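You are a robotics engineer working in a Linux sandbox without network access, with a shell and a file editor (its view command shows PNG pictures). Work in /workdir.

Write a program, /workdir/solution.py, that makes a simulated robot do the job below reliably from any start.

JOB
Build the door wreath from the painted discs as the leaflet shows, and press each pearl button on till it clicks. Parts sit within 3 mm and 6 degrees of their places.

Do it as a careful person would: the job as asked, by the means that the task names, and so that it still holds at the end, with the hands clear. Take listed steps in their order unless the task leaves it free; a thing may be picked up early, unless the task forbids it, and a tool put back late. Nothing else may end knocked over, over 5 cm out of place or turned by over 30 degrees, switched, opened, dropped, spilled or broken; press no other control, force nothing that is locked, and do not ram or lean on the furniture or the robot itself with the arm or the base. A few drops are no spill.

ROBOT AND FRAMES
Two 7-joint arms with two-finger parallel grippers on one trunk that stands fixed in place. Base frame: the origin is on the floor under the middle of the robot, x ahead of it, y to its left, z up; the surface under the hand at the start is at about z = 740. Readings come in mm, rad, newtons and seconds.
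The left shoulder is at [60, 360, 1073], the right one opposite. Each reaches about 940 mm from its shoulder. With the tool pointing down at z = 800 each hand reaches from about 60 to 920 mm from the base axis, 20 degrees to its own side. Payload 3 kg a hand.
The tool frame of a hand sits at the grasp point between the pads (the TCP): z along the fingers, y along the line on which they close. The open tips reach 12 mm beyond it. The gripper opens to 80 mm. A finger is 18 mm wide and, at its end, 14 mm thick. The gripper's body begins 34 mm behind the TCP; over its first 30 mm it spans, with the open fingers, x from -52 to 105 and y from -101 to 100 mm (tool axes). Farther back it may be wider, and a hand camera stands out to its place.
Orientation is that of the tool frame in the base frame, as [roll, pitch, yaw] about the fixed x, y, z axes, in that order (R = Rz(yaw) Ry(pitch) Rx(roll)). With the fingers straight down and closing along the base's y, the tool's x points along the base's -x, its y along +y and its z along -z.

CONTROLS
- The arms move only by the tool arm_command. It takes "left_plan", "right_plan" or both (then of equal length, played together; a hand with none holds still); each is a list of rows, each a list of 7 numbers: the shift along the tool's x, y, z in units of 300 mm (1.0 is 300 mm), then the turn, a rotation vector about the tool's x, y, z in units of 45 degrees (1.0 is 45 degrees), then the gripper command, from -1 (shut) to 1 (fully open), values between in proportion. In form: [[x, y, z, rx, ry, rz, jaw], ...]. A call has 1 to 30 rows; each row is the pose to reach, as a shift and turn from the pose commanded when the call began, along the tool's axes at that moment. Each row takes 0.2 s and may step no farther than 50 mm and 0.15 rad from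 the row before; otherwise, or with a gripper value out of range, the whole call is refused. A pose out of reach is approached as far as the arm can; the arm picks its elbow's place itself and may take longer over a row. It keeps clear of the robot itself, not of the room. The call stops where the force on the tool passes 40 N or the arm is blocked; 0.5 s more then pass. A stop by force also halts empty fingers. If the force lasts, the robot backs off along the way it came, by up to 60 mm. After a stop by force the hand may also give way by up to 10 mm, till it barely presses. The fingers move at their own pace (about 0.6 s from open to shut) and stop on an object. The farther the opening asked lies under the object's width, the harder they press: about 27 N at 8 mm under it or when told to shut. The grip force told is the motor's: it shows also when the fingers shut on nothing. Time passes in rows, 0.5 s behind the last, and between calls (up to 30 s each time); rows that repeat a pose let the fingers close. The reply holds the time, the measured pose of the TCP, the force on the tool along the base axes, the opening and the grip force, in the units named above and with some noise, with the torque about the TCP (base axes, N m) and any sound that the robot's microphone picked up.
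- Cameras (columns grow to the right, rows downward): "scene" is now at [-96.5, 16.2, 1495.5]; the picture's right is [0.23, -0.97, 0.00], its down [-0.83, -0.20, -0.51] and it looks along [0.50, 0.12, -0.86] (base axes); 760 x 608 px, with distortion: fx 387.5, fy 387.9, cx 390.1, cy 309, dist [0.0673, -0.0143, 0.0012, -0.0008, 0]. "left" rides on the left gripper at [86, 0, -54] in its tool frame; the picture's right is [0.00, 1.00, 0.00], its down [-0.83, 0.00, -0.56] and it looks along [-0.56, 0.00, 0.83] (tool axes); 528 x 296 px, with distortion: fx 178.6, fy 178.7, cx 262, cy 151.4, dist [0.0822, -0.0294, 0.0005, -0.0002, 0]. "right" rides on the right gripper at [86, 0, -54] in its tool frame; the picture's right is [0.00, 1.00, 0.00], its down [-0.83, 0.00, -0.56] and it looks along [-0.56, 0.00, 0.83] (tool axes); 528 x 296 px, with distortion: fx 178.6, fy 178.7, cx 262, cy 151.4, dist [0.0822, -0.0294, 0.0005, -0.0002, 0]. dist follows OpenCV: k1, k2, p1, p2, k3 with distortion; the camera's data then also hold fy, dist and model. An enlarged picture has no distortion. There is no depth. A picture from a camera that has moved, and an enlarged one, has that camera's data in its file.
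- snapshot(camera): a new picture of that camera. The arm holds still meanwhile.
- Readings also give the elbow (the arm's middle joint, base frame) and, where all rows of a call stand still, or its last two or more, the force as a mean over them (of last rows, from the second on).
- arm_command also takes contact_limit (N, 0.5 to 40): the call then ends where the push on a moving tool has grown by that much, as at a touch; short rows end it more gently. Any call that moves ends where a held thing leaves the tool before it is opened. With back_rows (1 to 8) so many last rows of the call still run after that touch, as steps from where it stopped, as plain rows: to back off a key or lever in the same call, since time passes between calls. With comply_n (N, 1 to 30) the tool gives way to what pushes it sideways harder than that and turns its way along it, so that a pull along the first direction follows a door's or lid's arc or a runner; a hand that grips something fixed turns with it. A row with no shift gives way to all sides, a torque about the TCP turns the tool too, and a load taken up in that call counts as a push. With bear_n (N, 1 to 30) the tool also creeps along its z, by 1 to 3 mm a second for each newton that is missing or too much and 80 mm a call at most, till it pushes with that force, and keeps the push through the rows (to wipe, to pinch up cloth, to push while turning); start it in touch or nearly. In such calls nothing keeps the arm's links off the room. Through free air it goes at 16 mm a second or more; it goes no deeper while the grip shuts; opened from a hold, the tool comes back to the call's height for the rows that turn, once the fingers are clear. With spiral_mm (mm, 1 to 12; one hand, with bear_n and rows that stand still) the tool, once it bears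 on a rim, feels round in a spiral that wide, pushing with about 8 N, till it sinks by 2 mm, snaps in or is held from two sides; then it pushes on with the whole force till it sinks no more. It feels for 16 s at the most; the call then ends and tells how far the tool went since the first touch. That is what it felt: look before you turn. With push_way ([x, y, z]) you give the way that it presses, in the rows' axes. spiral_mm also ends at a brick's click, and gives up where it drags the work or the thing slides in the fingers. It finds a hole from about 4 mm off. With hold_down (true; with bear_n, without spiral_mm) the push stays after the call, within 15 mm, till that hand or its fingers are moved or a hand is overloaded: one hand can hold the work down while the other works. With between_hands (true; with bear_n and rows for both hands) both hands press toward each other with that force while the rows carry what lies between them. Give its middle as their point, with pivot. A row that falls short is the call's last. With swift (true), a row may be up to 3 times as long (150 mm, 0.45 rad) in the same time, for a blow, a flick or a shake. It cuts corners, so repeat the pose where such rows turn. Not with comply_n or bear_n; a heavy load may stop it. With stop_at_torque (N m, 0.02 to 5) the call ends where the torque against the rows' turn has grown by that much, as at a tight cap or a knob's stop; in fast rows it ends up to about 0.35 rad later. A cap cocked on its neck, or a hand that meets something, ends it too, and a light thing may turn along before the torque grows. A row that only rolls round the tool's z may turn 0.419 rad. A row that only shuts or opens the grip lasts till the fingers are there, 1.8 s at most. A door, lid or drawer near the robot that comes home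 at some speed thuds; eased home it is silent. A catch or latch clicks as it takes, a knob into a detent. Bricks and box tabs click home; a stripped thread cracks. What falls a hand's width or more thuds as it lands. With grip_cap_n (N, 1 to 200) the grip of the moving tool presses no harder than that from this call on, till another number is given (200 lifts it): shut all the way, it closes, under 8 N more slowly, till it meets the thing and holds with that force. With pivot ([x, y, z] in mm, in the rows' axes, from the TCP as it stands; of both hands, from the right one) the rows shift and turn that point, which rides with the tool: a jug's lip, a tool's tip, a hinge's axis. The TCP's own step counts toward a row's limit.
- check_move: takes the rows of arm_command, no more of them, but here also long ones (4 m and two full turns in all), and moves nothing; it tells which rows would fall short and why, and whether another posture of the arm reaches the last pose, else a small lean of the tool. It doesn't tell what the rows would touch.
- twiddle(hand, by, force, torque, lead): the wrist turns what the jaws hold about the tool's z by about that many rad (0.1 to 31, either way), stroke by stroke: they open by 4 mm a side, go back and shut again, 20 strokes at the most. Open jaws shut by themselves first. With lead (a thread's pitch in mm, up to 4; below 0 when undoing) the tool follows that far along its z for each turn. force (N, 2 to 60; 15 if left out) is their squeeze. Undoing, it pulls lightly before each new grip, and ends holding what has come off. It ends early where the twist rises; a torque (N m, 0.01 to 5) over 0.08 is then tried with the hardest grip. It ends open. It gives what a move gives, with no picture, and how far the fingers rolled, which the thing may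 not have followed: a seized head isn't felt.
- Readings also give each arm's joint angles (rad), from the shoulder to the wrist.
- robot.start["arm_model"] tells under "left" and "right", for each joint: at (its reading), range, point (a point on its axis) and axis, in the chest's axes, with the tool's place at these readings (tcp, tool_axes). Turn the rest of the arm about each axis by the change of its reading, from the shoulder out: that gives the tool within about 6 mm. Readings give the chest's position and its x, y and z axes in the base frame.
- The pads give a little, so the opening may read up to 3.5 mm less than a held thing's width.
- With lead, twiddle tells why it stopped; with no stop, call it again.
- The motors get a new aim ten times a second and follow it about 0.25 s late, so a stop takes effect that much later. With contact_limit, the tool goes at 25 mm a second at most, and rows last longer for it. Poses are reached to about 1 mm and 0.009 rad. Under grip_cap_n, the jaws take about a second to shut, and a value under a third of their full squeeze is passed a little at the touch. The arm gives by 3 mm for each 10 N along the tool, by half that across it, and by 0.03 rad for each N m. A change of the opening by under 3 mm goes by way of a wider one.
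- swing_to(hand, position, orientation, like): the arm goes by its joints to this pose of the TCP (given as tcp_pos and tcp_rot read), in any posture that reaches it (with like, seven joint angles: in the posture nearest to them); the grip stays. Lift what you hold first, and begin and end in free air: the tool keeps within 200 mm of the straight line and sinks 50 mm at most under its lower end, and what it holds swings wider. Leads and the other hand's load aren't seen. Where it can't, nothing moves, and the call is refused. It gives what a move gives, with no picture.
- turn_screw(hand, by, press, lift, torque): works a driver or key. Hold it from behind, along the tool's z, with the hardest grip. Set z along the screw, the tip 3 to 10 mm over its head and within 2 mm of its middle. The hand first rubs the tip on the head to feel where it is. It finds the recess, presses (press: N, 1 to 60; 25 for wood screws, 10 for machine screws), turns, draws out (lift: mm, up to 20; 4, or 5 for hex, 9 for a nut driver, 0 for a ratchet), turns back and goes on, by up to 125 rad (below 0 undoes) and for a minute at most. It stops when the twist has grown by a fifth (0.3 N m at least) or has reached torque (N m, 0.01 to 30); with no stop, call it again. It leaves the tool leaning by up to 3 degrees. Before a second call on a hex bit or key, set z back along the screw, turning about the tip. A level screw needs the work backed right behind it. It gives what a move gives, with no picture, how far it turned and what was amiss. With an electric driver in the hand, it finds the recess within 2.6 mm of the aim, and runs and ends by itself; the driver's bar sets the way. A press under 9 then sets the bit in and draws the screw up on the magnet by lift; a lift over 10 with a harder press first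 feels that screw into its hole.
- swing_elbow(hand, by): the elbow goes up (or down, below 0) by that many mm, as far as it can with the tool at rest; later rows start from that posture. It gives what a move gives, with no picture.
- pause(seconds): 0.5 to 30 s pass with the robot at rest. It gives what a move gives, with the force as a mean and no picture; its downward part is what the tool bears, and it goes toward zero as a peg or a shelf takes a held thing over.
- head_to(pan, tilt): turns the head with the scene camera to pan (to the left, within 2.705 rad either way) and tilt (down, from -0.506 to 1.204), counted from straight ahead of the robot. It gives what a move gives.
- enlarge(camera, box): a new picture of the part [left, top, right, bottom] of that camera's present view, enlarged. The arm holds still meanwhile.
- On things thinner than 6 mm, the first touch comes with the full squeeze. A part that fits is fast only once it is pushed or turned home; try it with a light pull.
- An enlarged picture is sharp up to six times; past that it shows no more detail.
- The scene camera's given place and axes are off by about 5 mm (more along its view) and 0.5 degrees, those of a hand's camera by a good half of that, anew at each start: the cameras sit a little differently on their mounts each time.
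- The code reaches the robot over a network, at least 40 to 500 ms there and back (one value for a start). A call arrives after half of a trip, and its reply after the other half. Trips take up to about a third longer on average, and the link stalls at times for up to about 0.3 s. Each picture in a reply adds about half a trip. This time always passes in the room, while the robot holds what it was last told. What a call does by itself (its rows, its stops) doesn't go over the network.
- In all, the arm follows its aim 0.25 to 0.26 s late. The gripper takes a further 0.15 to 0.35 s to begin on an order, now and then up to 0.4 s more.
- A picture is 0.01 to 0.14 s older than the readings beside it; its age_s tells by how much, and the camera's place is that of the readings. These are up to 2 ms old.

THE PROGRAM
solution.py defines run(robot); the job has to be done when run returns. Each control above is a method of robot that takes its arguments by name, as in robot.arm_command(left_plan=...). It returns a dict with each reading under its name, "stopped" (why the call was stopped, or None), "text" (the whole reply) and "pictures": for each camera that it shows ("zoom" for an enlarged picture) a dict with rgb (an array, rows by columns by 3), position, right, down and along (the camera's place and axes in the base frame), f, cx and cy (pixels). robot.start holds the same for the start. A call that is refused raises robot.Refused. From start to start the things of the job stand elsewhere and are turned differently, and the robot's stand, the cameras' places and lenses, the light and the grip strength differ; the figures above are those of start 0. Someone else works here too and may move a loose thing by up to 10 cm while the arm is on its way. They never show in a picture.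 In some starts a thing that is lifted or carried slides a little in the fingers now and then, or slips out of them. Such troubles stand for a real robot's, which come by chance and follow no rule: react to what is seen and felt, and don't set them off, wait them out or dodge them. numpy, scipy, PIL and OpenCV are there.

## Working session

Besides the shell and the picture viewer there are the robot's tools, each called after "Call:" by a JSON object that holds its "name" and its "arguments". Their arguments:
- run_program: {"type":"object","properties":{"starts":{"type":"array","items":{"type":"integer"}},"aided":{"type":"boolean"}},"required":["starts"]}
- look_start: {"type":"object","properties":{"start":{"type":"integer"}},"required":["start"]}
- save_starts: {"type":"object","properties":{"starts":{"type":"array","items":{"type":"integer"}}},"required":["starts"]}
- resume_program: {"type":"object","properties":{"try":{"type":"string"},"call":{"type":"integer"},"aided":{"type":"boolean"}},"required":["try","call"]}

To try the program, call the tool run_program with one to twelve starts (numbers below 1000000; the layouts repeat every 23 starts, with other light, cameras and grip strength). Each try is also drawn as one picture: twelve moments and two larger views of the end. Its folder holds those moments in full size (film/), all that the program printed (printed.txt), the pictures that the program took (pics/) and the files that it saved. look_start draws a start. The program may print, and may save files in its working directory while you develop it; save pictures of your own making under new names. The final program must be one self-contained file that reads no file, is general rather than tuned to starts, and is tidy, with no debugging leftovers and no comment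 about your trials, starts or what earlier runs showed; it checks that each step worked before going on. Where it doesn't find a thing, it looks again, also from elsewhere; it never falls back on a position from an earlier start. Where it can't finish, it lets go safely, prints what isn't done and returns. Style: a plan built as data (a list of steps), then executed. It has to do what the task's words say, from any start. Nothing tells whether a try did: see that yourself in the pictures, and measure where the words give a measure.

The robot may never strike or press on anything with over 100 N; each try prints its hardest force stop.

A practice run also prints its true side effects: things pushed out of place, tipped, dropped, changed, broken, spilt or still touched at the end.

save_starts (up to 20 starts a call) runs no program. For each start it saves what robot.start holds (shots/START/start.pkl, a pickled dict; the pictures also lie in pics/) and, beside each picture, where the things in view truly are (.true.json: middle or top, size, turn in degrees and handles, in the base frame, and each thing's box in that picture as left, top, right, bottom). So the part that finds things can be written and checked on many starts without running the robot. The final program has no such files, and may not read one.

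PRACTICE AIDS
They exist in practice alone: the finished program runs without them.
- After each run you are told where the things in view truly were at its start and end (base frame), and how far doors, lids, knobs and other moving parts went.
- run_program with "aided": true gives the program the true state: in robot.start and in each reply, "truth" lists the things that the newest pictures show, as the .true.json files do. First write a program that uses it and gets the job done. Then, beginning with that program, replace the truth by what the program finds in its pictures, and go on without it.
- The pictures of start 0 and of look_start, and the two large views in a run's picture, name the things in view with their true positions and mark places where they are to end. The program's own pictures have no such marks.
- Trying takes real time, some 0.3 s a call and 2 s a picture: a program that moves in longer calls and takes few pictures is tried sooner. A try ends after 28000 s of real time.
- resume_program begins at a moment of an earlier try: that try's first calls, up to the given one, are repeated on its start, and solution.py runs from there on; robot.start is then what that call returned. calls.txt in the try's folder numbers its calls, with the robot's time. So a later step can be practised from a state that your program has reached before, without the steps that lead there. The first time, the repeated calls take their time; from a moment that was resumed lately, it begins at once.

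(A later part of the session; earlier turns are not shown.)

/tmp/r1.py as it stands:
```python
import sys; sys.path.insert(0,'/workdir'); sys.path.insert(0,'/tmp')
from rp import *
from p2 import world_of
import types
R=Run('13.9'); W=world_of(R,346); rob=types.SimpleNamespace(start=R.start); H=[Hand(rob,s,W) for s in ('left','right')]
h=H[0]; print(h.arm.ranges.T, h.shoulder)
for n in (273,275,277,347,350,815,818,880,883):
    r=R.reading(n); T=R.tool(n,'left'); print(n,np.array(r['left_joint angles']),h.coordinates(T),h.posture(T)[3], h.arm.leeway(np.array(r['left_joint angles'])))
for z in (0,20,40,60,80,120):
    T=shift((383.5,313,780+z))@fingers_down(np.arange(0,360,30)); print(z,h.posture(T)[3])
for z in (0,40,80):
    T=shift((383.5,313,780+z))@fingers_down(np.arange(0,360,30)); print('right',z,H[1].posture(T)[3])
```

```bash
cd /workdir && cat src/d_world.py src/e_hands.py
```

```text
# ------------------------------------------------------------------------------------ world


def prism(centre, top, half=(0, 0), radius=0.0, yaw=0.0, slope=(0, 0)):
    """An obstacle: a rounded rectangle, raised from below to a top that may slope."""
    return np.array([*centre[:2], top, *half, radius, yaw, *slope], float)


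def block(pose, centre, top, half=(0, 0), radius=0.0, slope=(0, 0)):
    """A prism given in the frame of an upright pose."""
    x, y, z = placed(pose, np.array([[*centre[:2], top]], float))[0]
    return prism((x, y), z, half, radius, heading(pose[:3, 0]), slope)


def prism_gaps(solid, points):
    """How far points lie beside a prism, and how far above it."""
    x, y, top, half_x, half_y, radius, yaw, slope_x, slope_y = solid
    cos, sin = polar(1, yaw)[:2]
    dx, dy = points[..., 0] - x, points[..., 1] - y
    u, v = dx * cos + dy * sin, dy * cos - dx * sin
    out_u, out_v = abs(u) - half_x, abs(v) - half_y
    beside = (np.hypot(np.maximum(out_u, 0), np.maximum(out_v, 0))
              + np.minimum(np.maximum(out_u, out_v), 0) - radius)
    above = (points[..., 2] - top - slope_x * u - slope_y * v) / norm([1, slope_x, slope_y])
    return beside, above


def distance(solids, points, limit):
    """The distance from each point to the nearest prism, up to the limit; negative inside one."""
    points, shape = points.reshape(-1, 3), points.shape[:-1]
    nearest = np.full(len(points), float(limit))
    low, high = points.min(0, initial=np.inf), points.max(0, initial=-np.inf)
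    for solid in solids:
        extent = norm(solid[3:5]) + solid[5]
        ceiling = solid[2] + extent * norm(solid[7:]) + limit
        if low[2] > ceiling or norm(solid[:2] - np.clip(solid[:2], low[:2], high[:2])) > extent + limit:
            continue
        near = np.flatnonzero((points[:, 2] < ceiling) & (abs(points[:, 1] - solid[1]) < extent + limit))
        beside, above = prism_gaps(solid, points[near])
        gaps = np.hypot(np.maximum(beside, 0), np.maximum(above, 0)) + np.minimum(np.maximum(beside, above), 0)
        nearest[near] = np.minimum(nearest[near], gaps)
    return nearest.reshape(shape)


@dataclass(eq=False)
class Part:
    kind: Kind
    pose: np.ndarray
    fit: float = 0.0
    measured: bool = False  # from close by

    @property
    def middle(self):
        return spot(self.pose) + self.pose[:3, 2] * self.kind.height / 2

    def prisms(self):
        kind, axis = self.kind, self.pose[:3, 2]
        lean, level = norm(axis[:2]), abs(axis[2])
        top = self.middle[2] + level * kind.height / 2 + lean * kind.radius
        solids = [prism(self.middle, top, (lean * kind.height / 2, (1 - level) * kind.radius),
                        level * kind.radius, heading(axis))]
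        if kind.span:
            slope = -axis[:2] * np.sign(axis[2]) / max(level, 0.3)
            solids.append(prism(spot(self.pose), self.pose[2, 3] + kind.deck, radius=kind.span, slope=slope))
        return solids


class Wreath:
    """The ring and the parts stacked on its pegs."""

    def __init__(self, pose):
        self.pose = pose
        self.stacks = {peg: [] for peg in PEGS}

    def turned_like(self, pose):
        return self.pose is not None and turn_between(self.pose, pose) < 30

    def level(self, peg, layers=None):
        """The height of the face that bears the next part, or the part after so many layers."""
        base = POST_SHOULDER if peg.square else RING_TOP
        return base + sum(kind.height for kind in self.stacks[peg][:layers])

    def seat(self, peg, layers=None):
        return self.pose @ shift(peg.offset + Z * self.level(peg, layers))

    def tip(self, peg):
        return placed(self.pose, (peg.offset + Z * peg.top)[None])[0]

    def mounted(self):
        """Each mounted part's kind and its offset from the ring's origin."""
        return [(kind, peg.offset + Z * self.level(peg, layer))
                for peg, stack in self.stacks.items() for layer, kind in enumerate(stack)]

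    def way_out(self, part):
        """The shortest sideways shift that takes a loose part out from under the mounted discs."""
        shifts = polar(np.arange(0, 70, 4)[:, None], np.arange(0, 360, 15)).reshape(-1, 3)
        free = np.ones(len(shifts), bool)
        for kind, offset in self.mounted():
            apart = part.middle - placed(self.pose, offset[None])[0]
            if kind.span and apart[2] < 0:
                free &= norm((apart + shifts)[:, :2], axis=1) > kind.span + max(part.kind.extent, part.kind.height / 2)
        return shifts[free.argmax()]

    def covers(self):
        covers = [(*peg.offset[:2], 4, 0, peg.top) for peg in PEGS]
        covers += [(*peg.offset[:2], 7, 0, POST_SHOULDER) for peg in POSTS]
        for kind, (x, y, z) in self.mounted():
            covers += [(x, y, kind.radius, z, z + kind.height - 3 * kind.clicks),
                       (x, y, kind.span, z, z + 1)]
        return np.array(covers)

    def peg_shape(self, peg):
        return Shape(0.6, peg.solids(self.level(peg)), covers=self.covers())

    def seated_shape(self, kind, peg):
        """The shape of the peg's next part, less what the wreath hides of it."""
        x, y, z = peg.offset + Z * self.level(peg)
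        covers = np.vstack([kind.shape.covers, self.covers() - [x, y, 0, z, z]])
        return Shape(kind.shape.spacing, kind.shape.solids, kind.shape.upper, covers=covers)

    def shape(self):
        solids = [solid for peg in PEGS for solid in peg.solids(min(self.level(peg), peg.top - 2))]
        lines = [circle(RING_INNER, RING_TOP), circle(7, RING_TOP, HANGER),
                 circle(18, RING_TOP, HANGER, -105, 105),
                 *[circle(RING_OUTER, RING_TOP, (0, 0), *arc) for arc in ((8, 176), (184, 296), (304, 352))],
                 *[circle(14, RING_TOP, post.offset[:2], post.bearing - 120, post.bearing + 120) for post in POSTS]]
        for kind, offset in self.mounted():
            solids += [solid + offset for solid in kind.shape.solids]
            lines += [line + offset for line in kind.shape.upper]
        return Shape(4, solids, lines, covers=self.covers())

    def prisms(self):
        width = (RING_OUTER - RING_INNER) / 2
        solids = [block(self.pose, centre, RING_TOP, radius=width + 0.5)
                  for centre in polar(RING_INNER + width, np.arange(0, 360, 10))]
        solids.append(block(self.pose, HANGER, RING_TOP, radius=18))
        solids += [block(self.pose, post.offset, RING_TOP, radius=14) for post in POSTS]
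        solids += [block(self.pose, peg.offset, peg.top, radius=7 if peg.square else 4.5) for peg in PEGS]
        return solids + [solid for kind, offset in self.mounted()
                         for solid in Part(kind, self.pose @ shift(offset)).prisms()]


class World:
    """What is known about the bench and the things on it."""

    def __init__(self):
        self.table = self.leaflet = None
        self.boards = {}  # by their side: 1 is left and -1 is right
        self.wreath = Wreath(None)
        self.parts = []
        self.doubt = 20.0  # how far the fixtures may be from where they were seen

    def loose(self, kind):
        return [part for part in self.parts if part.kind is kind]

    def missing(self, kind):
        """How many parts of the kind are neither mounted nor known to lie somewhere."""
        return kind.count - len(self.loose(kind)) - sum(stack.count(kind) for stack in self.wreath.stacks.values())

    def edge_gap(self, points):
        """How far the points are inside the table's front and side edges."""
        local = (points - spot(self.table)) @ self.table[:3, :3]
        return np.minimum(local[..., 0] - TABLE_FRONT, TABLE_HALF - abs(local[..., 1]))

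    def floors(self):
        """The flat things on which a part can stand."""
        return [block(self.table, (0, 0), 0, (3000, 3000)),
                *[block(board, (0, 0), BOARD_TOP, BOARD_HALF, 0.8) for board in self.boards.values()]]

    def pins(self):
        return [block(board, (x, side * y), BOARD_TOP + 8, radius=4)
                for side, board in self.boards.items() for x, y in BOARD_PINS]

    def leaflet_room(self):
        """The room that the leaflet takes; until it has been seen, all the room that it might take."""
        if self.leaflet is None:
            return [block(self.table, (0, 0), LEAFLET_TOP + self.doubt, (TABLE_HALF, TABLE_HALF))]
        depth = LEAFLET_TOP / LEAFLET_SLOPE / 2
        return [block(self.leaflet, (depth, 0), LEAFLET_TOP / 2 + 2 * self.doubt, (depth, LEAFLET_HALF),
                      self.doubt, (LEAFLET_SLOPE, 0)),
                block(self.leaflet, (2 * depth + 20, 0), LEAFLET_TOP + self.doubt, (25, LEAFLET_HALF), self.doubt)]

    def surroundings(self):
        """The wall, the things on the next bench, the robot's shoulders and the leaflet."""
        return [block(self.table, (0, TABLE_HALF + 305), 2000, (2000, 300), self.doubt),
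                block(self.table, (300, -TABLE_HALF - 350), 100, (350, 300)),
                block(self.table, (400, -TABLE_HALF - 600), 300, (350, 300)),
                prism((60, 360), 1150, radius=100), prism((60, -360), 1150, radius=100), *self.leaflet_room()]

    def things(self, but=None):
        """The wreath and the loose parts, but for one."""
        return self.wreath.prisms() + [solid for part in self.parts if part is not but for solid in part.prisms()]

    def obstacles(self, but=None):
        return self.surroundings() + self.pins() + self.things(but)

    def solids(self, but=None):
        return self.floors() + self.obstacles(but)

    def bases(self, but=None):
        """The faces of the wreath and of the loose parts that are wide enough for a part to lie on."""
        return [solid for solid in self.things(but) if solid[5] > 20]

    def surfaces(self, but=None):
        """The solids on which a part can rest, highest first."""
        return sorted(self.floors() + self.bases(but), key=lambda solid: -solid[2])

    def levels(self, point, eye, but=None):
        """The heights of the surfaces on which a part may rest that is seen from the eye at the point."""
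        levels = []
        for solid in self.surfaces(but):
            beside = prism_gaps(solid, sighted(point, eye, solid[2] + 8))[0]
            if beside < 20 and not any(abs(solid[2] - level) < 2 for level in levels):
                levels.append(solid[2])
            if beside < -25:
                break
        return levels

    def bears(self, part, level, but=None):
        """Whether the part could lie flat at the level: on a surface there, and clear of the higher ones."""
        girth = 0.7 * part.kind.span or min(part.kind.radius, part.kind.height / 2) - 4
        for solid in self.surfaces(but):
            overhangs = solid[2] > level + 20 and not part.kind.span
            if not overhangs and prism_gaps(solid, part.middle)[0] < (girth if solid[2] > level + 2 else 3):
                return abs(solid[2] - level) <= 2
        return False

    def screened(self, part, eye):
        """Whether other things hide some of the part from the eye."""
        outline = part.middle + polar(0.8 * part.kind.extent, np.arange(0, 360, 45))
        lines = outline + (eye - outline) * np.linspace(0, 1, 40)[:, None, None]
        return distance(self.things(part), lines, 1).min() < 0

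    def hidden(self, point, eye, on_top=False):
        """Whether something known covers the point, as seen from the eye. On top, it may lie on a surface."""
        heights = TABLE_HEIGHT + np.r_[np.arange(260, 79, -10), np.arange(76, 12, -3), BOARD_TOP + 0.7]
        line = sighted(point, eye, heights[heights < eye[2]])
        if on_top:
            line = line[np.cumsum(distance(self.surfaces(), line - 3 * Z, 5) < 0) == 0]
        return distance(self.surroundings() + self.things(), line, 5).min(initial=5) < 0.5


# ------------------------------------------------------------------------------------ hands

CAMERA = np.array([86.2, 0, -54])
FINGERTIP = 12.3
FINGER_BOXES = np.array([[(-10, -0.7, -11), (10, 15, 12)], [(-12, 6, -40), (12, 27, -9)]])
FINGER_BALLS = np.array([*product((-8, 0, 8), (1, 7, 13), [FINGERTIP - 1], [1]),
                         *product((-7, 7), (2, 12), (4, -5), [2.5]), (0, 13, -16, 10), (0, 17, -28, 11)])
BODY_BALLS = np.array([*product((-17, 17), np.linspace(-93, 93, 15), [-44.5], [12]),
                       *product([0], np.linspace(-84, 84, 11), [-54.5], [22]),
                       *product([0], np.linspace(-72, 72, 5), [-88], [36]),
                       *product([-48], (-13, 0, 13), (-50, -66, -82), [7]),
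                       (91, 0, -68, 23), (60, 0, -84, 12), (0, 62, -135, 40), (0, -78, -120, 22),
                       *product([0], [0], (-135, -175, -215, -255), [50])])
UPPER_ARM, FOREARM, WRIST_OFFSET, TOOL_LENGTH = 326.6, 392.8, 88.0, 207.0
RESTS = np.array([(360, 120, 20), (370, 60, 20), (380, 0, 20)])  # ahead of, outside and over the shoulder
SAFE_HEIGHT = TABLE_HEIGHT + 95  # the hands cross the table no lower than this


def hand_balls(opening):
    """Balls (x, y, z, radius) in the tool frame that together cover the gripper."""
    finger = FINGER_BALLS + [0, opening / 2, 0, 0]
    return np.vstack([finger, finger * [1, -1, 1, 1], BODY_BALLS])


def lowest_point(tools, opening):
    balls = hand_balls(opening)
    return (placed(tools, balls[:, :3])[..., 2] - balls[:, 3]).min(-1)


class Arm:
    """The joints of one arm."""

    def __init__(self, start, name):
        model = start["arm_model"][name]
        self.zero, self.ranges = np.array(model["at"]), np.array(model["range"])
        self.points, self.axes = np.add(model["point"], start["chest position"]), unit(np.array(model["axis"]))
        self.tool = shift(np.add(model["tcp"], start["chest position"]))
        self.tool[:3, :3] = np.transpose(model["tool_axes"])

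    def chain(self, joints):
        """The tool pose, and the Jacobian in metres and radians."""
        links = shift(self.points) @ turn(self.axes, np.degrees(joints - self.zero)) @ shift(-self.points)
        links = np.array(list(accumulate(links, np.matmul)))
        points, axes = placed(links, self.points[:, None])[:, 0], dot(links[:, :3, :3], self.axes[:, None])
        tool = links[-1] @ self.tool
        return tool, np.c_[np.cross(axes, spot(tool) - points) / 1000, axes].T

    def toward(self, joints, goal, shares=(0.35, 0.5, 1)):
        """The joints after the least motion that takes the tool to a pose nearby, as the robot moves."""
        for share in shares:
            tool, jacobian = self.chain(joints)
            error = np.r_[(spot(goal) - spot(tool)) / 1000, rotation_vector(goal @ inv(tool))]
            joints = joints + share * jacobian.T @ np.linalg.solve(jacobian @ jacobian.T + 1e-5 * np.eye(6), error)
        return joints

    def eased(self, joints):
        """The joints a step nearer to elbow up, wrist unrolled and off the limits; the tool stays."""
        tool, jacobian = self.chain(joints)
< truncated lines 301-381 >
...e = np.min([(708 - reach[..., 0]) / 40, (reach[..., 0] - 240) / 60, (flexion + 0.05) / 0.4,
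                        (np.ptp(self.twist_range) / 2 - 14 - abs(twist - middle)) / 20], axis=0)
        return wrist, elbow, twist, spare

    def reaches(self, tools, spare=0.0):
        return self.posture(tools)[3] > spare

    def clearance(self, tools, solids, opening=None, loaded=False):
        """How far hand and arm stay from the solids at each tool pose, up to 15 mm."""
        if len(tools) > 600:
            return np.concatenate([self.clearance(half, solids, opening, loaded) for half in np.array_split(tools, 2)])
        balls = [hand_balls(self.opening if opening is None else opening)]
        if loaded and self.held:
            kind = self.held.kind
            rim = placed(self.held.pose, polar(kind.span, np.arange(0, 360, 15)))
            balls += [np.c_[rim, np.full(len(rim), 4)], [[*self.held.middle, np.hypot(kind.radius, kind.height / 2)]]]
        balls = np.vstack(balls)
        wrist, elbow = self.posture(tools)[:2]
        arm = np.stack([wrist + (elbow - wrist) * share for share in (0, 0.25, 0.5, 0.75, 1)], -2)
        gaps = distance(solids, np.concatenate([placed(tools, balls[:, :3]), arm], -2), 95)
        return np.minimum((gaps - np.r_[balls[:, 3], [80] * 5]).min(-1), 15)

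    def coordinates(self, tools):
        """Tool poses as position, twist and lean. The twist is the yaw as the wrist has to turn it."""
        fingers = tools[..., :3, 2]
        lean = unit(np.cross(-Z, fingers)) * angle_between(-Z, fingers)[..., None]
        twist = heading(-(turn(lean, -1) @ tools)[..., :3, 0]) - heading(spot(tools) - self.shoulder)
        twist = twist + 360 * np.round((self.posture(tools)[2] - twist) / 360)
        return np.concatenate([spot(tools), twist[..., None], lean[..., :2]], -1)

    def poses(self, keys):
        """The tool poses that have these coordinates."""
        yaws = keys[..., 3] + heading(keys[..., :3] - self.shoulder)
        return shift(keys[..., :3]) @ turn(keys[..., 4:] @ np.eye(2, 3), 1) @ fingers_down(yaws)

    def effort(self, tools, start=None):
        """Roughly the seconds that it takes to get to each pose, and more for an awkward one."""
        change = self.coordinates(tools) - self.coordinates(self.pose if start is None else start)
        cost = np.maximum(norm(change[..., :3], axis=-1) / 200, norm(change[..., 3:], axis=-1) / 37)
        for mishap in self.mishaps:
            near = norm(spot(tools) - spot(mishap), axis=-1) < 40
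            cost += near * np.maximum(60 - turn_between(mishap, tools), 0) / 6
        return cost + 2 * np.maximum(1 - self.posture(tools)[3], 0)

    def interpolate(self, keys, step, degrees=7.5):
        """Tool poses along straight legs between coordinates, without the first."""
        rows = []
        for start, end in zip(keys, keys[1:]):
            shares = np.linspace(0, 1, 25)
            fine = self.poses(start + np.outer(shares, end - start))
            run = np.r_[0, np.cumsum(np.maximum(norm(np.diff(spot(fine), axis=0), axis=1) / step,
                                                turn_between(fine[:-1], fine[1:]) / degrees))]
            marks = np.linspace(0, run[-1], int(np.ceil(run[-1] - 1e-3)) + 1)[1:]
            rows += list(start + np.outer(np.interp(marks, run, shares), end - start))
        return self.poses(np.array(rows or keys[-1:]))

    def route(self, goal, detours=True):
        """Poses that lead to the goal: up, across as low as is safe, and down. None if there are none."""
        start, end = self.coordinates(self.aim), self.coordinates(goal)
        solids, hubs, least_spare = self.world.solids(), [None], min(0, self.posture(self.aim)[3] - 0.1)
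        if detours:
            places = placed(self.world.table, grid((-120, 0, 100), np.arange(-450, 451, 100)))
            lengths = norm((places - start[:3])[:, :2], axis=1) + norm((places - end[:3])[:, :2], axis=1)
            roomy = [self.shoulder + polar(470, heading(key[:3] - self.shoulder)) for key in (end, start)]
            hubs += [end, start, *roomy, *places[np.argsort(lengths)[:10]]]
        lowest = max(min(start[2], end[2]), SAFE_HEIGHT)
        heights = [lowest] + [h for h in TABLE_HEIGHT + np.array([120, 160, 230, 330]) if h > lowest + 5]
        options = [(hub, height) for hub in hubs for height in heights]
        ranks = [rank * 25 + height for rank in range(len(hubs)) for height in heights]
        for hub, height in (options[k] for k in np.argsort(ranks, kind="stable")):
            up, over = start.copy(), end.copy()
            up[2], over[2] = max(up[2], height), max(over[2], height)
            across = [up, over]
            if hub is not None:
                across[1:1] = [np.r_[hub[:2], max(up[2], over[2]), key[3], 0, 0] for key in (up, over)]
            path = np.concatenate([self.interpolate([up], 1), self.interpolate(across, 12, 5)])
            if self.posture(path)[3].min() < least_spare:
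                continue
            gaps = self.clearance(path, solids, loaded=True)
            if gaps.min() > min(12, gaps[0] - 0.5, gaps[-1] - 0.5) and (gaps[5:-5] > 5).all():
                path = self.interpolate([start, *across, end], 30 if self.held else 45)
                if self.arm.can_follow(self.joints, path):
                    return path
        return None

    def follow(self, poses, **options):
        """Move through the poses, 0.2 s each, and come to rest; the reply of the last call."""
        for first in range(0, len(poses), 27):
            part = poses[first:first + 27]
            fast = norm(spot(part[-1]) - spot(part[-2] if len(part) > 1 else self.aim)) > 8
            steps = inv(self.aim) @ np.array([*part, *[part[-1]] * (3 * fast)])
            rows = np.c_[spot(steps) / 300, rotation_vector(steps) / (np.pi / 4),
                         np.full(len(steps), np.clip(self.jaw / 40 - 1, -1, 1))]
            reply = self.read(self.robot.arm_command(**{self.name + "_plan": rows.tolist()}, **options))
            self.clicked |= "snap" in reply["text"]
            astray = norm(spot(self.pose) - spot(part[-1])) > 4 or turn_between(self.pose, part[-1]) > 2.5
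            self.aim = blend(part[-1], self.pose, 1 if reply["stopped"] or astray else 0.25)
            if reply["stopped"]:
                break
        return reply

    def glide(self, goal, step=30, **options):
        """Move straight to a pose nearby."""
        return self.follow(self.interpolate([self.coordinates(self.aim), self.coordinates(goal)], step), **options)

    def travel(self, goals):
        """Go round the obstacles to the first of the goals that has a way to it, if need be by way of a rest."""
        for rested in (False, True):
            if rested:
                self.recover()
            for detours, goal in product((False, True), goals):
                path = self.route(goal, detours)
                if path is not None:
                    return self.traverse(path)
        raise Setback(f"the {self.name} hand found no way")

    def traverse(self, path):
        """Follow a route, halting high up to mend the posture where the arm would drift out of it."""
        arm, goal = self.arm, path[-1]
        while len(path):
            drifting = planned = self.joints
            for count, pose in enumerate(path, 1):
                drifting, planned = arm.toward(drifting, pose), arm.eased(arm.toward(planned, pose))
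                drift = norm(drifting - planned)
                strays = drift > 1 or (drift > 0.15 and arm.leeway(drifting) < min(0.12, arm.leeway(planned)))
                if strays and pose[2, 3] > SAFE_HEIGHT - 1:
                    break
            stopped = self.follow(path[:count])["stopped"]
            if stopped or norm(spot(self.pose) - spot(pose)) > 12:
                self.mishaps.append(goal)
                raise Setback(f"the {self.name} hand did not arrive: {stopped or 'the arm fell short'}")
            if strays and pose[2, 3] > SAFE_HEIGHT - 1:
                self.swing(planned, self.aim)
            path = path[count:]

    def swing(self, joints, pose=None):
        """Change toward another posture, as far as the arm can; if a pose is given, the tool keeps to it."""
        for like in np.linspace(self.joints, joints, int(norm(joints - self.joints) / 0.65) + 2)[1:]:
            tool = self.arm.chain(like)[0] if pose is None else pose
            angles = Rotation.from_matrix(tool[:3, :3]).as_euler("xyz")
            try:
                self.read(self.robot.swing_to(hand=self.name, position=spot(tool).tolist(),
                                              orientation=angles.tolist(), like=like.tolist()))
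            except self.robot.Refused:
                return
            self.aim = self.pose

    def recover(self):
        """Go up and, if that way is clear, by the joints to the posture of rest."""
        self.rise(max(TABLE_HEIGHT + 180 - self.aim[2, 3], 0), step=20)
        tools = np.array([self.arm.chain(joints)[0] for joints in np.linspace(self.joints, self.rest, 40)])
        gaps = self.clearance(tools, self.world.solids(), loaded=True)
        if gaps.min() > min(14, gaps[0] - 0.5):
            self.swing(self.rest)

    def move(self, goal, step=30):
        """Move straight to a pose nearby, through free air."""
        if self.glide(goal, step)["stopped"]:
            raise Setback(f"the {self.name} hand was stopped")

    def touch(self, goal, newtons, step=3):
        """Move slowly toward a pose; how far was left to go when something resisted, if anything did."""
        way = unit(spot(goal) - spot(self.aim))
        stopped = self.glide(goal, step, contact_limit=newtons)["stopped"]
        return dot(spot(goal) - spot(self.pose), way) if stopped else 0.0

    def set_jaw(self, opening):
        self.jaw = opening
        self.follow(np.array([self.aim]))

    def rise(self, height, step=10):
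        self.move(shift(Z * height) @ self.aim, step)

    def release(self, height=35):
        """Open just enough to let go, and draw the fingers up."""
        self.held = None
        self.set_jaw(min(self.opening + 11, 80))
        self.rise(height)

    def withdraw(self):
        """Go up and back to before the shoulder, while nothing is known of the bench."""
        start, end = self.coordinates(self.aim), self.coordinates(shift(self.shoulder + RESTS[-1]) @ fingers_down())
        self.follow(self.interpolate([start, np.r_[start[:2], max(start[2], end[2]), start[3:]], end], 45))
        self.rest = self.joints

    def park(self):
        """Go to rest, high and with the elbow up: out of the way of the other hand and the scene camera."""
        rests = shift(self.shoulder + RESTS * [1, np.sign(self.shoulder[1]), 1]) @ fingers_down()
        rests = rests[self.clearance(rests, self.world.solids()) > 10]
        if not (norm(spot(rests[:1]) - spot(self.pose), axis=1) < 10).any():
            self.travel(rests)
            plain = self.joints
            for _ in range(8):
                plain = self.arm.eased(plain)
            if norm(plain - self.joints) > 0.15:
                self.swing(plain, self.aim)

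    def vantages(self, point, distance_wanted, slant, aim=(34, 0), unlike=(), but=None):
        """Tool poses from which the camera sees the point, best first.

        Slant is the wanted angle of the line of sight from the vertical; aim is that line's angle
        from the fingers and to the side. Lines near those in unlike are avoided.
        """
        yaw = heading(-self.pose[:3, 0])
        yaws, pitches, ranges = np.array(list(product(
            yaw + np.arange(0, 360, 15), (-20, -10, 0, 10, 20, 30), (1, 1.3, 1.7)))).T
        tools = fingers_down(yaws, pitches)
        sights = placed(tools, spot(turn(Y, -aim[0]) @ turn(X, aim[1]) @ shift(Z))[None])[:, 0]
        eyes = point - sights * (ranges * distance_wanted)[:, None]
        tools = shift(eyes) @ tools @ shift(-CAMERA)
        spare = self.posture(tools)[3]
        cost = self.effort(tools) + abs(angle_between(sights, -Z) - slant) / 8 + 8 * (ranges - 1)
        for eye in unlike:
            cost += np.maximum(45 - angle_between(eye - point, -sights), 0) / 5
        order = [k for k in np.argsort(cost) if spare[k] > 0 and tools[k, 2, 3] > TABLE_HEIGHT + 65]
        if not order:
            return tools[:0]
        tools, eyes, cost = tools[order], eyes[order], cost[order]
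        lines = point + (eyes - point)[:, None] * np.geomspace(0.1, 0.9, 14)[:, None]
        cost += np.maximum(10 - distance(self.world.obstacles(but), lines, 10).min(1), 0) / 2
        order = np.argsort(cost)
        return tools[order][self.clearance(tools[order], self.world.solids(), loaded=True) > 10]

    def look(self, point, span, distance_wanted=140, slant=35, **options):
        """Move the camera to where it sees the point well, and take a picture."""
        self.travel(self.vantages(point, distance_wanted, slant, **options)[:12])
        return self.photograph(point, span)

    def calibrate(self, part):
        """Find how the camera really sits on the hand, from looks at a disc from all sides."""
        shape, slack = part.kind.shape, (FREE, FREE, FREE, 5, 5, FREE)
        views, seen, pose = [], [], part.pose
        for distance_wanted, slant, aim in ((220, 5, (30, 0)), (140, 35, (34, 0)), (150, 52, (34, 0)),
                                            (190, 35, (10, 28)), (190, 35, (10, -28)), (140, 25, (34, 0))):
            views.append(self.look(spot(pose), 140 if views else 210, distance_wanted, slant, aim=aim,
                                   unlike=[view.eye for view in views], but=part))
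            found, fit = locate(shape, views[-1:], [pose], 16 if seen else 40, 2, slack)
            if fit < 0.5:
                raise Setback(f"the {self.name} camera lost sight of the {part.kind.name}")
            seen.append(spot(found))
            pose = found if len(seen) == 1 else pose
        system = np.vstack([np.c_[np.eye(3), -view.camera[:3, :3]] for view in views] + [np.eye(3, 6, 3) / 5])
        solution = np.linalg.lstsq(system, np.r_[np.ravel(seen), 0, 0, 0], rcond=None)[0]
        self.mount = self.mount @ shift(solution[3:])
        pose = shift(solution[:3] - spot(pose)) @ pose
        pose = refine(shape, pose, views, (3, 3, 2, 2, 1.5, 1, 1, 0.7), slack, calibrate=self)
        for drop in pose[2, 3] - TABLE_HEIGHT - np.array([0, BOARD_TOP]):
            if abs(drop) < 4 and tilt(pose) < 1.5:
                self.mount = self.mount @ shift(drop * self.lens[2, :3])
                pose = refine(shape, shift(-Z * drop) @ pose, views, (2, 1.5, 1, 1, 0.7),
                              (FREE, FREE, FIXED, 5, 5, FREE), calibrate=self)
        if np.median([agreement(shape, pose, [view], 0.4) for view in views]) < 0.6:
            self.mount = np.eye(4)
            raise Setback(f"the {self.name} camera's looks at the {part.kind.name} disagree")
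        part.pose = pose
```

```bash
cd /workdir && cat src/b_shapes.py; cat /tmp/w/pv.py /tmp/w/r1.py; cat /tmp/p2.py; cat rp.py
```

```text
# ----------------------------------------------------------------------------------- shapes


def circle(radius, height, centre=(0, 0), start=0, end=360):
    return polar(radius, np.linspace(start, end, 73), height) + [*centre, 0]


def rectangle(x0, x1, y0, y1, height):
    return np.array([(x0, y0, height), (x1, y0, height), (x1, y1, height), (x0, y1, height),
                     (x0, y0, height)], float)


def mirrored(*lines):
    return [np.asarray(line) * [1, side, 1] for line in lines for side in (1, -1)]


def flat(height, *corners):
    return np.array([(x, y, height) for x, y in corners])


def turned(*profile, centre=(0, 0)):
    """The vertices of a convex turned solid, from its (radius, height) profile."""
    return np.vstack([circle(radius, height, centre)[:-1:2] for radius, height in profile])


def along(line, spacing):
    """Evenly spaced points on a polyline, and its direction at each."""
    legs = np.diff(line, axis=0)
    run = np.r_[0, np.cumsum(norm(legs, axis=1))]
    count = max(int(run[-1] / spacing), 6)
    marks = (np.arange(count) + 0.5) * run[-1] / count
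    leg = np.searchsorted(run, marks) - 1
    directions = unit(legs[leg])
    return line[leg] + directions * (marks - run[leg])[:, None], directions


class Shape:
    """The edges that a rigid thing shows.

    They are the silhouettes of its convex solids and the lines on its upper and under faces.
    Covers are upright cylinders (x, y, radius, bottom, top) that hide what lies behind them.
    """

    def __init__(self, spacing, solids=(), upper=(), under=(), covers=()):
        self.spacing, self.solids, self.upper, self.under = spacing, solids, upper, under
        self.covers = np.reshape(covers, (-1, 5))
        self.lines = [[along(line, spacing) for line in lines] for lines in (upper, under)]

    def edges(self, view, pose):
        """Points on the edges that the view shows, and the edges' normals in its picture."""
        eye = placed(inv(pose), view.eye[None])[0]
        pieces = [(np.zeros((0, 3)), np.zeros((0, 3)))]
        for solid in self.solids:
            pixels = view.project(placed(pose, solid)).astype(np.float32)
            hull = cv2.convexHull(pixels, returnPoints=False)[:, 0]
            pieces.append(along(solid[np.r_[hull, hull[0]]], self.spacing))
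        for lines, facing in zip(self.lines, (1, -1)):
            pieces += [line for line in lines if facing * unit(eye - line[0][0])[2] > 0.12]
        points, directions = (np.vstack(column) for column in zip(*pieces))
        shown = ~self.covered(points, eye)
        points, directions = placed(pose, points[shown]), directions[shown] @ pose[:3, :3].T
        tangents = unit(view.project(points + 0.1 * directions) - view.project(points))
        shown = view.shows(points)
        return points[shown], tangents[shown, ::-1] * [1, -1]

    def covered(self, points, eye):
        rays = (eye - points)[:, None]
        centres = self.covers[:, :2] - points[:, None, :2]
        rise = np.maximum(rays[..., 2], 1e-6)
        enter = np.maximum(self.covers[:, 3] - points[:, None, 2], 0.3) / rise
        leave = (self.covers[:, 4] - points[:, None, 2]) / rise
        nearest = dot(centres, rays[..., :2]) / (dot(rays[..., :2], rays[..., :2]) + 1e-9)
        miss = norm(np.clip(nearest, enter, leave)[..., None] * rays[..., :2] - centres, axis=-1)
        return ((leave > enter) & (miss < self.covers[:, 2] - 0.3)).any(1)


@dataclass(eq=False)
class Kind:
    """A kind of loose part. Its origin is the middle of its underside."""
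    name: str
    count: int
    shape: Shape
    radius: float  # of the round body that the fingers hold
    height: float
    span: float = 0.0  # radius of the plate or wings round the body
    deck: float = 0.0  # their thickness
    crown: float = 0.0  # height of the body's rounded top
    reversible: bool = False
    keyed: bool = False  # fits its post only when turned right
    clicks: bool = False
    rights_itself: float = 0.0  # the tilt from which it falls back on its underside
    leeway: float = 2.5  # how far over its seat it may be measured and count as home

    @property
    def extent(self):
        return max(self.span, self.radius)

    def lowest(self, poses):
        """The height of the part's lowest point in each pose."""
        return placed(poses, np.vstack([*self.shape.solids, circle(0.9 * self.span, 0)]))[..., 2].min(-1)


BORE = 4.54


def spacer(name, height, rights_itself):
    shape = Shape(1.2, [turned((10.45, 0), (10.9, 0.45), (10.9, height - 0.45), (10.45, height))],
                  upper=[circle(10.77, height - 0.13), circle(BORE, height)],
                  under=[circle(10.77, 0.13), circle(BORE, 0)])
    return Kind(name, 3, shape, 10.9, height, reversible=True, rights_itself=rights_itself, leeway=4)


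def disc(colour):
    hub, plate = turned((13.4, 1.2), (13.4, 13.55), (12.95, 14)), np.vstack([circle(60, 0), circle(60, 1.2)])
    shape = Shape(2.5, [hub, plate], upper=[circle(13.27, 13.87), circle(BORE, 14)], covers=[(0, 0, 13.4, 0, 14)])
    return Kind(colour + " disc", 1, shape, 13.4, 14, span=60, deck=1.2, rights_itself=30)


def ornament(name, span, *lines):
    knob = turned((10.45, 4.5), (10.45, 16.3), (10, 17.3), (9, 17.7))
    shape = Shape(1.8, [knob], upper=mirrored(*lines), covers=[(0, 0, 10.45, 0, 17.5)])
    return Kind(name, 1, shape, 10.45, 17.7, span=span, deck=4.5, crown=1.4, keyed=True,
                rights_itself=30)


SHORT = spacer("short spacer", 12, rights_itself=40)
TALL = spacer("tall spacer", 28, rights_itself=24)
DISCS = RED, PINK, VIOLET, WHITE, BLUE, YELLOW = [
    disc(colour) for colour in ("red", "pink", "violet", "white", "blue", "yellow")]
PEARL = Kind("pearl button", 6,
             Shape(1.0, [turned((9, 0), (9, 12), (7.7, 14.6), (4, 15.7), (0.5, 16))],
                   under=[circle(9, 0), circle(4.3, 0)]),
             9, 16, crown=4, clicks=True, rights_itself=32)
PEARL_HOLE = Shape(0.7, under=[circle(4.3, 0)])
BOW = ornament(
    "bow", 45,
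    flat(4, (7.8, 10.9), (15.1, 24.4), (17.9, 32.1), (18.3, 38.2), (14.1, 41.7), (7.7, 43.9),
         (0.1, 43.9), (-5.9, 42.2), (-9, 36.2), (-9.9, 28.9), (-5.6, 11.8)),
    flat(3, (-7.8, 10.6), (-26.3, 27), (-29.1, 26.9), (-31, 21.8), (-34, 17.3), (-32.4, 14.3),
         (-11.1, 5.6)))
BUTTERFLY = ornament(
    "butterfly", 45,
    flat(4.2, (10.1, 9), (17.2, 14.5), (26, 23), (27.6, 29.7), (27.5, 35.4), (21, 36.6),
         (14, 35.8), (2.6, 26.7), (0.9, 19), (0.3, 12)),
    flat(3.9, (-0.3, 12), (-1.2, 22.2), (-11.5, 27.1), (-21.5, 20.4), (-18, 10.7), (-8.9, 7.7)),
    circle(4, 4.5, (16.9, 26)), circle(2.2, 4.5, (8.9, 19)), circle(3, 4.2, (-12.1, 18)))
KINDS = [SHORT, TALL, *DISCS, PEARL, BOW, BUTTERFLY]


# The fixtures' origins are on the table. The ring's x axis points at its hanger.
TABLE_HEIGHT = 740.0
RING_TOP, RING_INNER, RING_OUTER = 13.8, 71.2, 125.0
HANGER = (134.2, 0)
BOARD_TOP, BOARD_HALF = 9.2, (167.3, 131.5)
BOARD_PINS = [(103, 65), (0, -65), (-103, 65), (118, -65),
              *[(x, y + step) for x, y in ((0, 68), (-114.5, -67)) for step in (-44, 0, 44)]]
TABLE_FRONT, TABLE_HALF = -200.0, 600.0
TABLE = Shape(12, upper=[flat(0, (TABLE_FRONT, 400), (TABLE_FRONT, -TABLE_HALF), (300, -TABLE_HALF))])
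LEAFLET_AHEAD, LEAFLET_HALF, LEAFLET_TOP, LEAFLET_SLOPE = 191.0, 210.0, 265.5, 1.732
LEAFLET = Shape(8, upper=[frame[:, [0, 1, 0]] / [LEAFLET_SLOPE, 1, 1] for frame in (
    rectangle(5.7, LEAFLET_TOP, -LEAFLET_HALF, LEAFLET_HALF, 0), rectangle(12.7, 238.7, -201, 201, 0))])
BOARD_ASIDE = 315.0
BOARD = Shape(8, upper=[rectangle(-BOARD_HALF[0], BOARD_HALF[0], -BOARD_HALF[1], BOARD_HALF[1],
                                  BOARD_TOP)])


@dataclass(frozen=True)
class Peg:
    """A round peg or a square-tipped post on the ring."""
    bearing: float
    top: float
    square: bool = False

    @property
    def offset(self):
        return polar(138 if self.square else 98, self.bearing)

    def solids(self, level):
        """Its solids above the level."""
        centre, top = self.offset[:2], self.top
        if not self.square:
            return [turned((4, level), (4, top - 1.8), (2.7, top), centre=centre)]
        tip = [rectangle(-half, half, -half, half, z)[:4] + self.offset
               for half, z in ((4, POST_SHOULDER), (4, top - 1.7), (2.8, top))]
        return [np.vstack(tip), turned((7, RING_TOP), (7, POST_SHOULDER), centre=centre)]


POST_SHOULDER = 50.2
SHORT_PEGS = RED_PEG, PINK_PEG, VIOLET_PEG = [Peg(bearing, 47.5) for bearing in (150, 30, -90)]
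TALL_PEGS = WHITE_PEG, BLUE_PEG, YELLOW_PEG = [Peg(bearing, 63.5) for bearing in (-150, 90, -30)]
POSTS = BUTTERFLY_POST, BOW_POST = [Peg(bearing, 61.6, square=True) for bearing in (-60, 180)]
PEGS = SHORT_PEGS + TALL_PEGS + POSTS


import sys; sys.path.insert(0,'/workdir')
from rp import *
import json
def pic(d,n):
    p=json.load(open(f'/workdir/runs/{d}/pics/{n:03d}_zoom.json')); p['rgb']=cv2.imread(f'/workdir/runs/{d}/pics/{n:03d}_zoom.png')[:,:,::-1].copy()
    return View(p,types.SimpleNamespace(name='scene',mount=np.eye(4),pose=None,opening=None,cast=np.zeros(2)))
def wreath(i):
    w=Wreath(None)
    for s in PLAN[:i]: w.stacks[s.peg].append(s.kind)
    return w
from pv import *
ims=[]
for n,i in ((78,0),(349,9),(630,18),(670,18),(800,18),(795,18)):
    v=pic('018_start105',n); w=wreath(i); sh=w.shape()
    if v.focal<400: continue
    g=shift((613,294,740))@turn(Z,2)
    p,_=locate(sh,[v],[g],20,4,ANY_HEIGHT)
    R=[locate(sh,[v],[p@turn(Z,y)],8,4,ON_TABLE) for y in range(0,360,60)]
    print(n,v.focal,[(round(heading(r[0][:3,0])),round(r[1],2)) for r in R])
    ims.append(draw(v,sh,R[0][0],str(n),1))
cv2.imwrite('/workdir/v/a.png',np.hstack(ims[1:3]))
ims=[cv2.imread(f'/workdir/runs/018_start105/pics/{n:03d}_zoom.png') for n in range(330,352) if glob.glob(f'/workdir/runs/018_start105/pics/{n:03d}_zoom.png')]
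print([n for n in range(330,352) if glob.glob(f'/workdir/runs/018_start105/pics/{n:03d}_zoom.png')])
ims=[cv2.resize(i,(422,237)) for i in ims]; ims+=[ims[0]*0]*(-len(ims)%4)
cv2.imwrite('/workdir/v/b.png',np.vstack([np.hstack(ims[i:i+4]) for i in range(0,len(ims),4)]))
import sys; sys.path.insert(0,'/workdir')
from rp import *
import types
def world_of(R,n):
    w=[w for w in R.worlds if w['n']<=n]; w=w[-1] if w else R.worlds[0]; W=World(); K={k.name:k for k in KINDS}
    W.table,W.leaflet,W.boards,W.doubt=w['table'],w['leaflet'],w['boards'],w['doubt']; W.wreath.pose=w['ring']
    for p,s in zip(PEGS,w['stacks']): W.wreath.stacks[p]=[K[x] for x in s]
    W.parts=[Part(K[a],b,c) for a,b,c in w['parts']]; return W
if __name__=='__main__':
  for st in range(8):
    R=Run('12.%d'%st)
    for who,nm,ns,point,pose,fit in R.fits:
        if nm!='pearl button' or who not in('measure','sightings') or ns[0]<80: continue
        views=[R.view(n) for n in ns]; S=types.SimpleNamespace(world=world_of(R,ns[0]))
        p=Surveyor.examine(S,PEARL,views,point,14 if who=='measure' else 8)
        hole=max(agreement(PEARL_HOLE,p.pose,[v]) for v in views)
        if angle_between(p.pose[:3,2],pose[:3,2])>8 or abs(p.fit-fit)>0.03: print(st,who,ns,'was %3.0f %.2f now %3.0f %.2f hole %.2f'%(tilt(pose),fit,tilt(p.pose),p.fit,hole),p.middle)
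"""Offline access to a recorded run."""
import pickle, glob, re, types, numpy as np, cv2
import core
from mont import mont, find
from core import *
np.set_printoptions(precision=2,suppress=True,linewidth=220)
class Run:
    def __init__(s, k):
        s.dir=find(k); D=pickle.load(open(s.dir+'/rec.pkl','rb')); s.start=D['start']
        s.calls=[None]+[c for c in D['log'] if not isinstance(c[2],str)]; s.log=open(s.dir+'/log.txt').read()
        s.mounts={'scene':np.eye(4)}
        for m in re.finditer(r'calibrate (left|right) \[(.*?)\] \[(.*?)\]',s.log):
            s.mounts[m[1]]=shift(np.array(m[2].split(),float))@turn(np.array(m[3].split(),float),1)
        s.mounts.update(D.get('mounts',{})); s.fits=D.get('fits',[]); s.worlds=D.get('worlds',[])
    def reading(s,n):
        while n>0 and 'left_tcp_pos' not in s.calls[n][2]: n-=1
        return s.calls[n][2] if n else s.start
    def tool(s,n,side):
        r=s.reading(n); P=shift(r[side+'_tcp_pos']); P[:3,:3]=Rotation.from_euler('xyz',r[side+'_tcp_rot']).as_matrix(); return P
    def truth(s,n):
        t=s.calls[n][2].get('truth',[]); return t['things'] if isinstance(t,dict) else t
    def view(s,n):
        name,k,c=s.calls[n]; side=k['camera']; p=dict(c['pictures']['zoom']); p['rgb']=cv2.imdecode(p['rgb'],1)
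        src=types.SimpleNamespace(name=side,mount=s.mounts.get(side,np.eye(4)),pose=None,opening=None,cast=np.zeros(2))
        if side!='scene': src.pose=s.tool(n,side); src.opening=s.reading(n)[side+'_gripper_width']
        return View(p,src)
def draw(v,shape,pose,text='',scale=2):
    im=cv2.resize(np.ascontiguousarray(v.rgb[:,:,::-1]).astype(np.uint8),None,fx=scale,fy=scale,interpolation=cv2.INTER_CUBIC)
    for u in v.project(shape.edges(v,pose)[0]): cv2.circle(im,(int(((u[0]+.5)*scale-.5)*16),int(((u[1]+.5)*scale-.5)*16)),18,(255,60,0),-1,cv2.LINE_AA,4)
    cv2.putText(im,text,(4,18),0,.6,(0,0,255),2); return im
```

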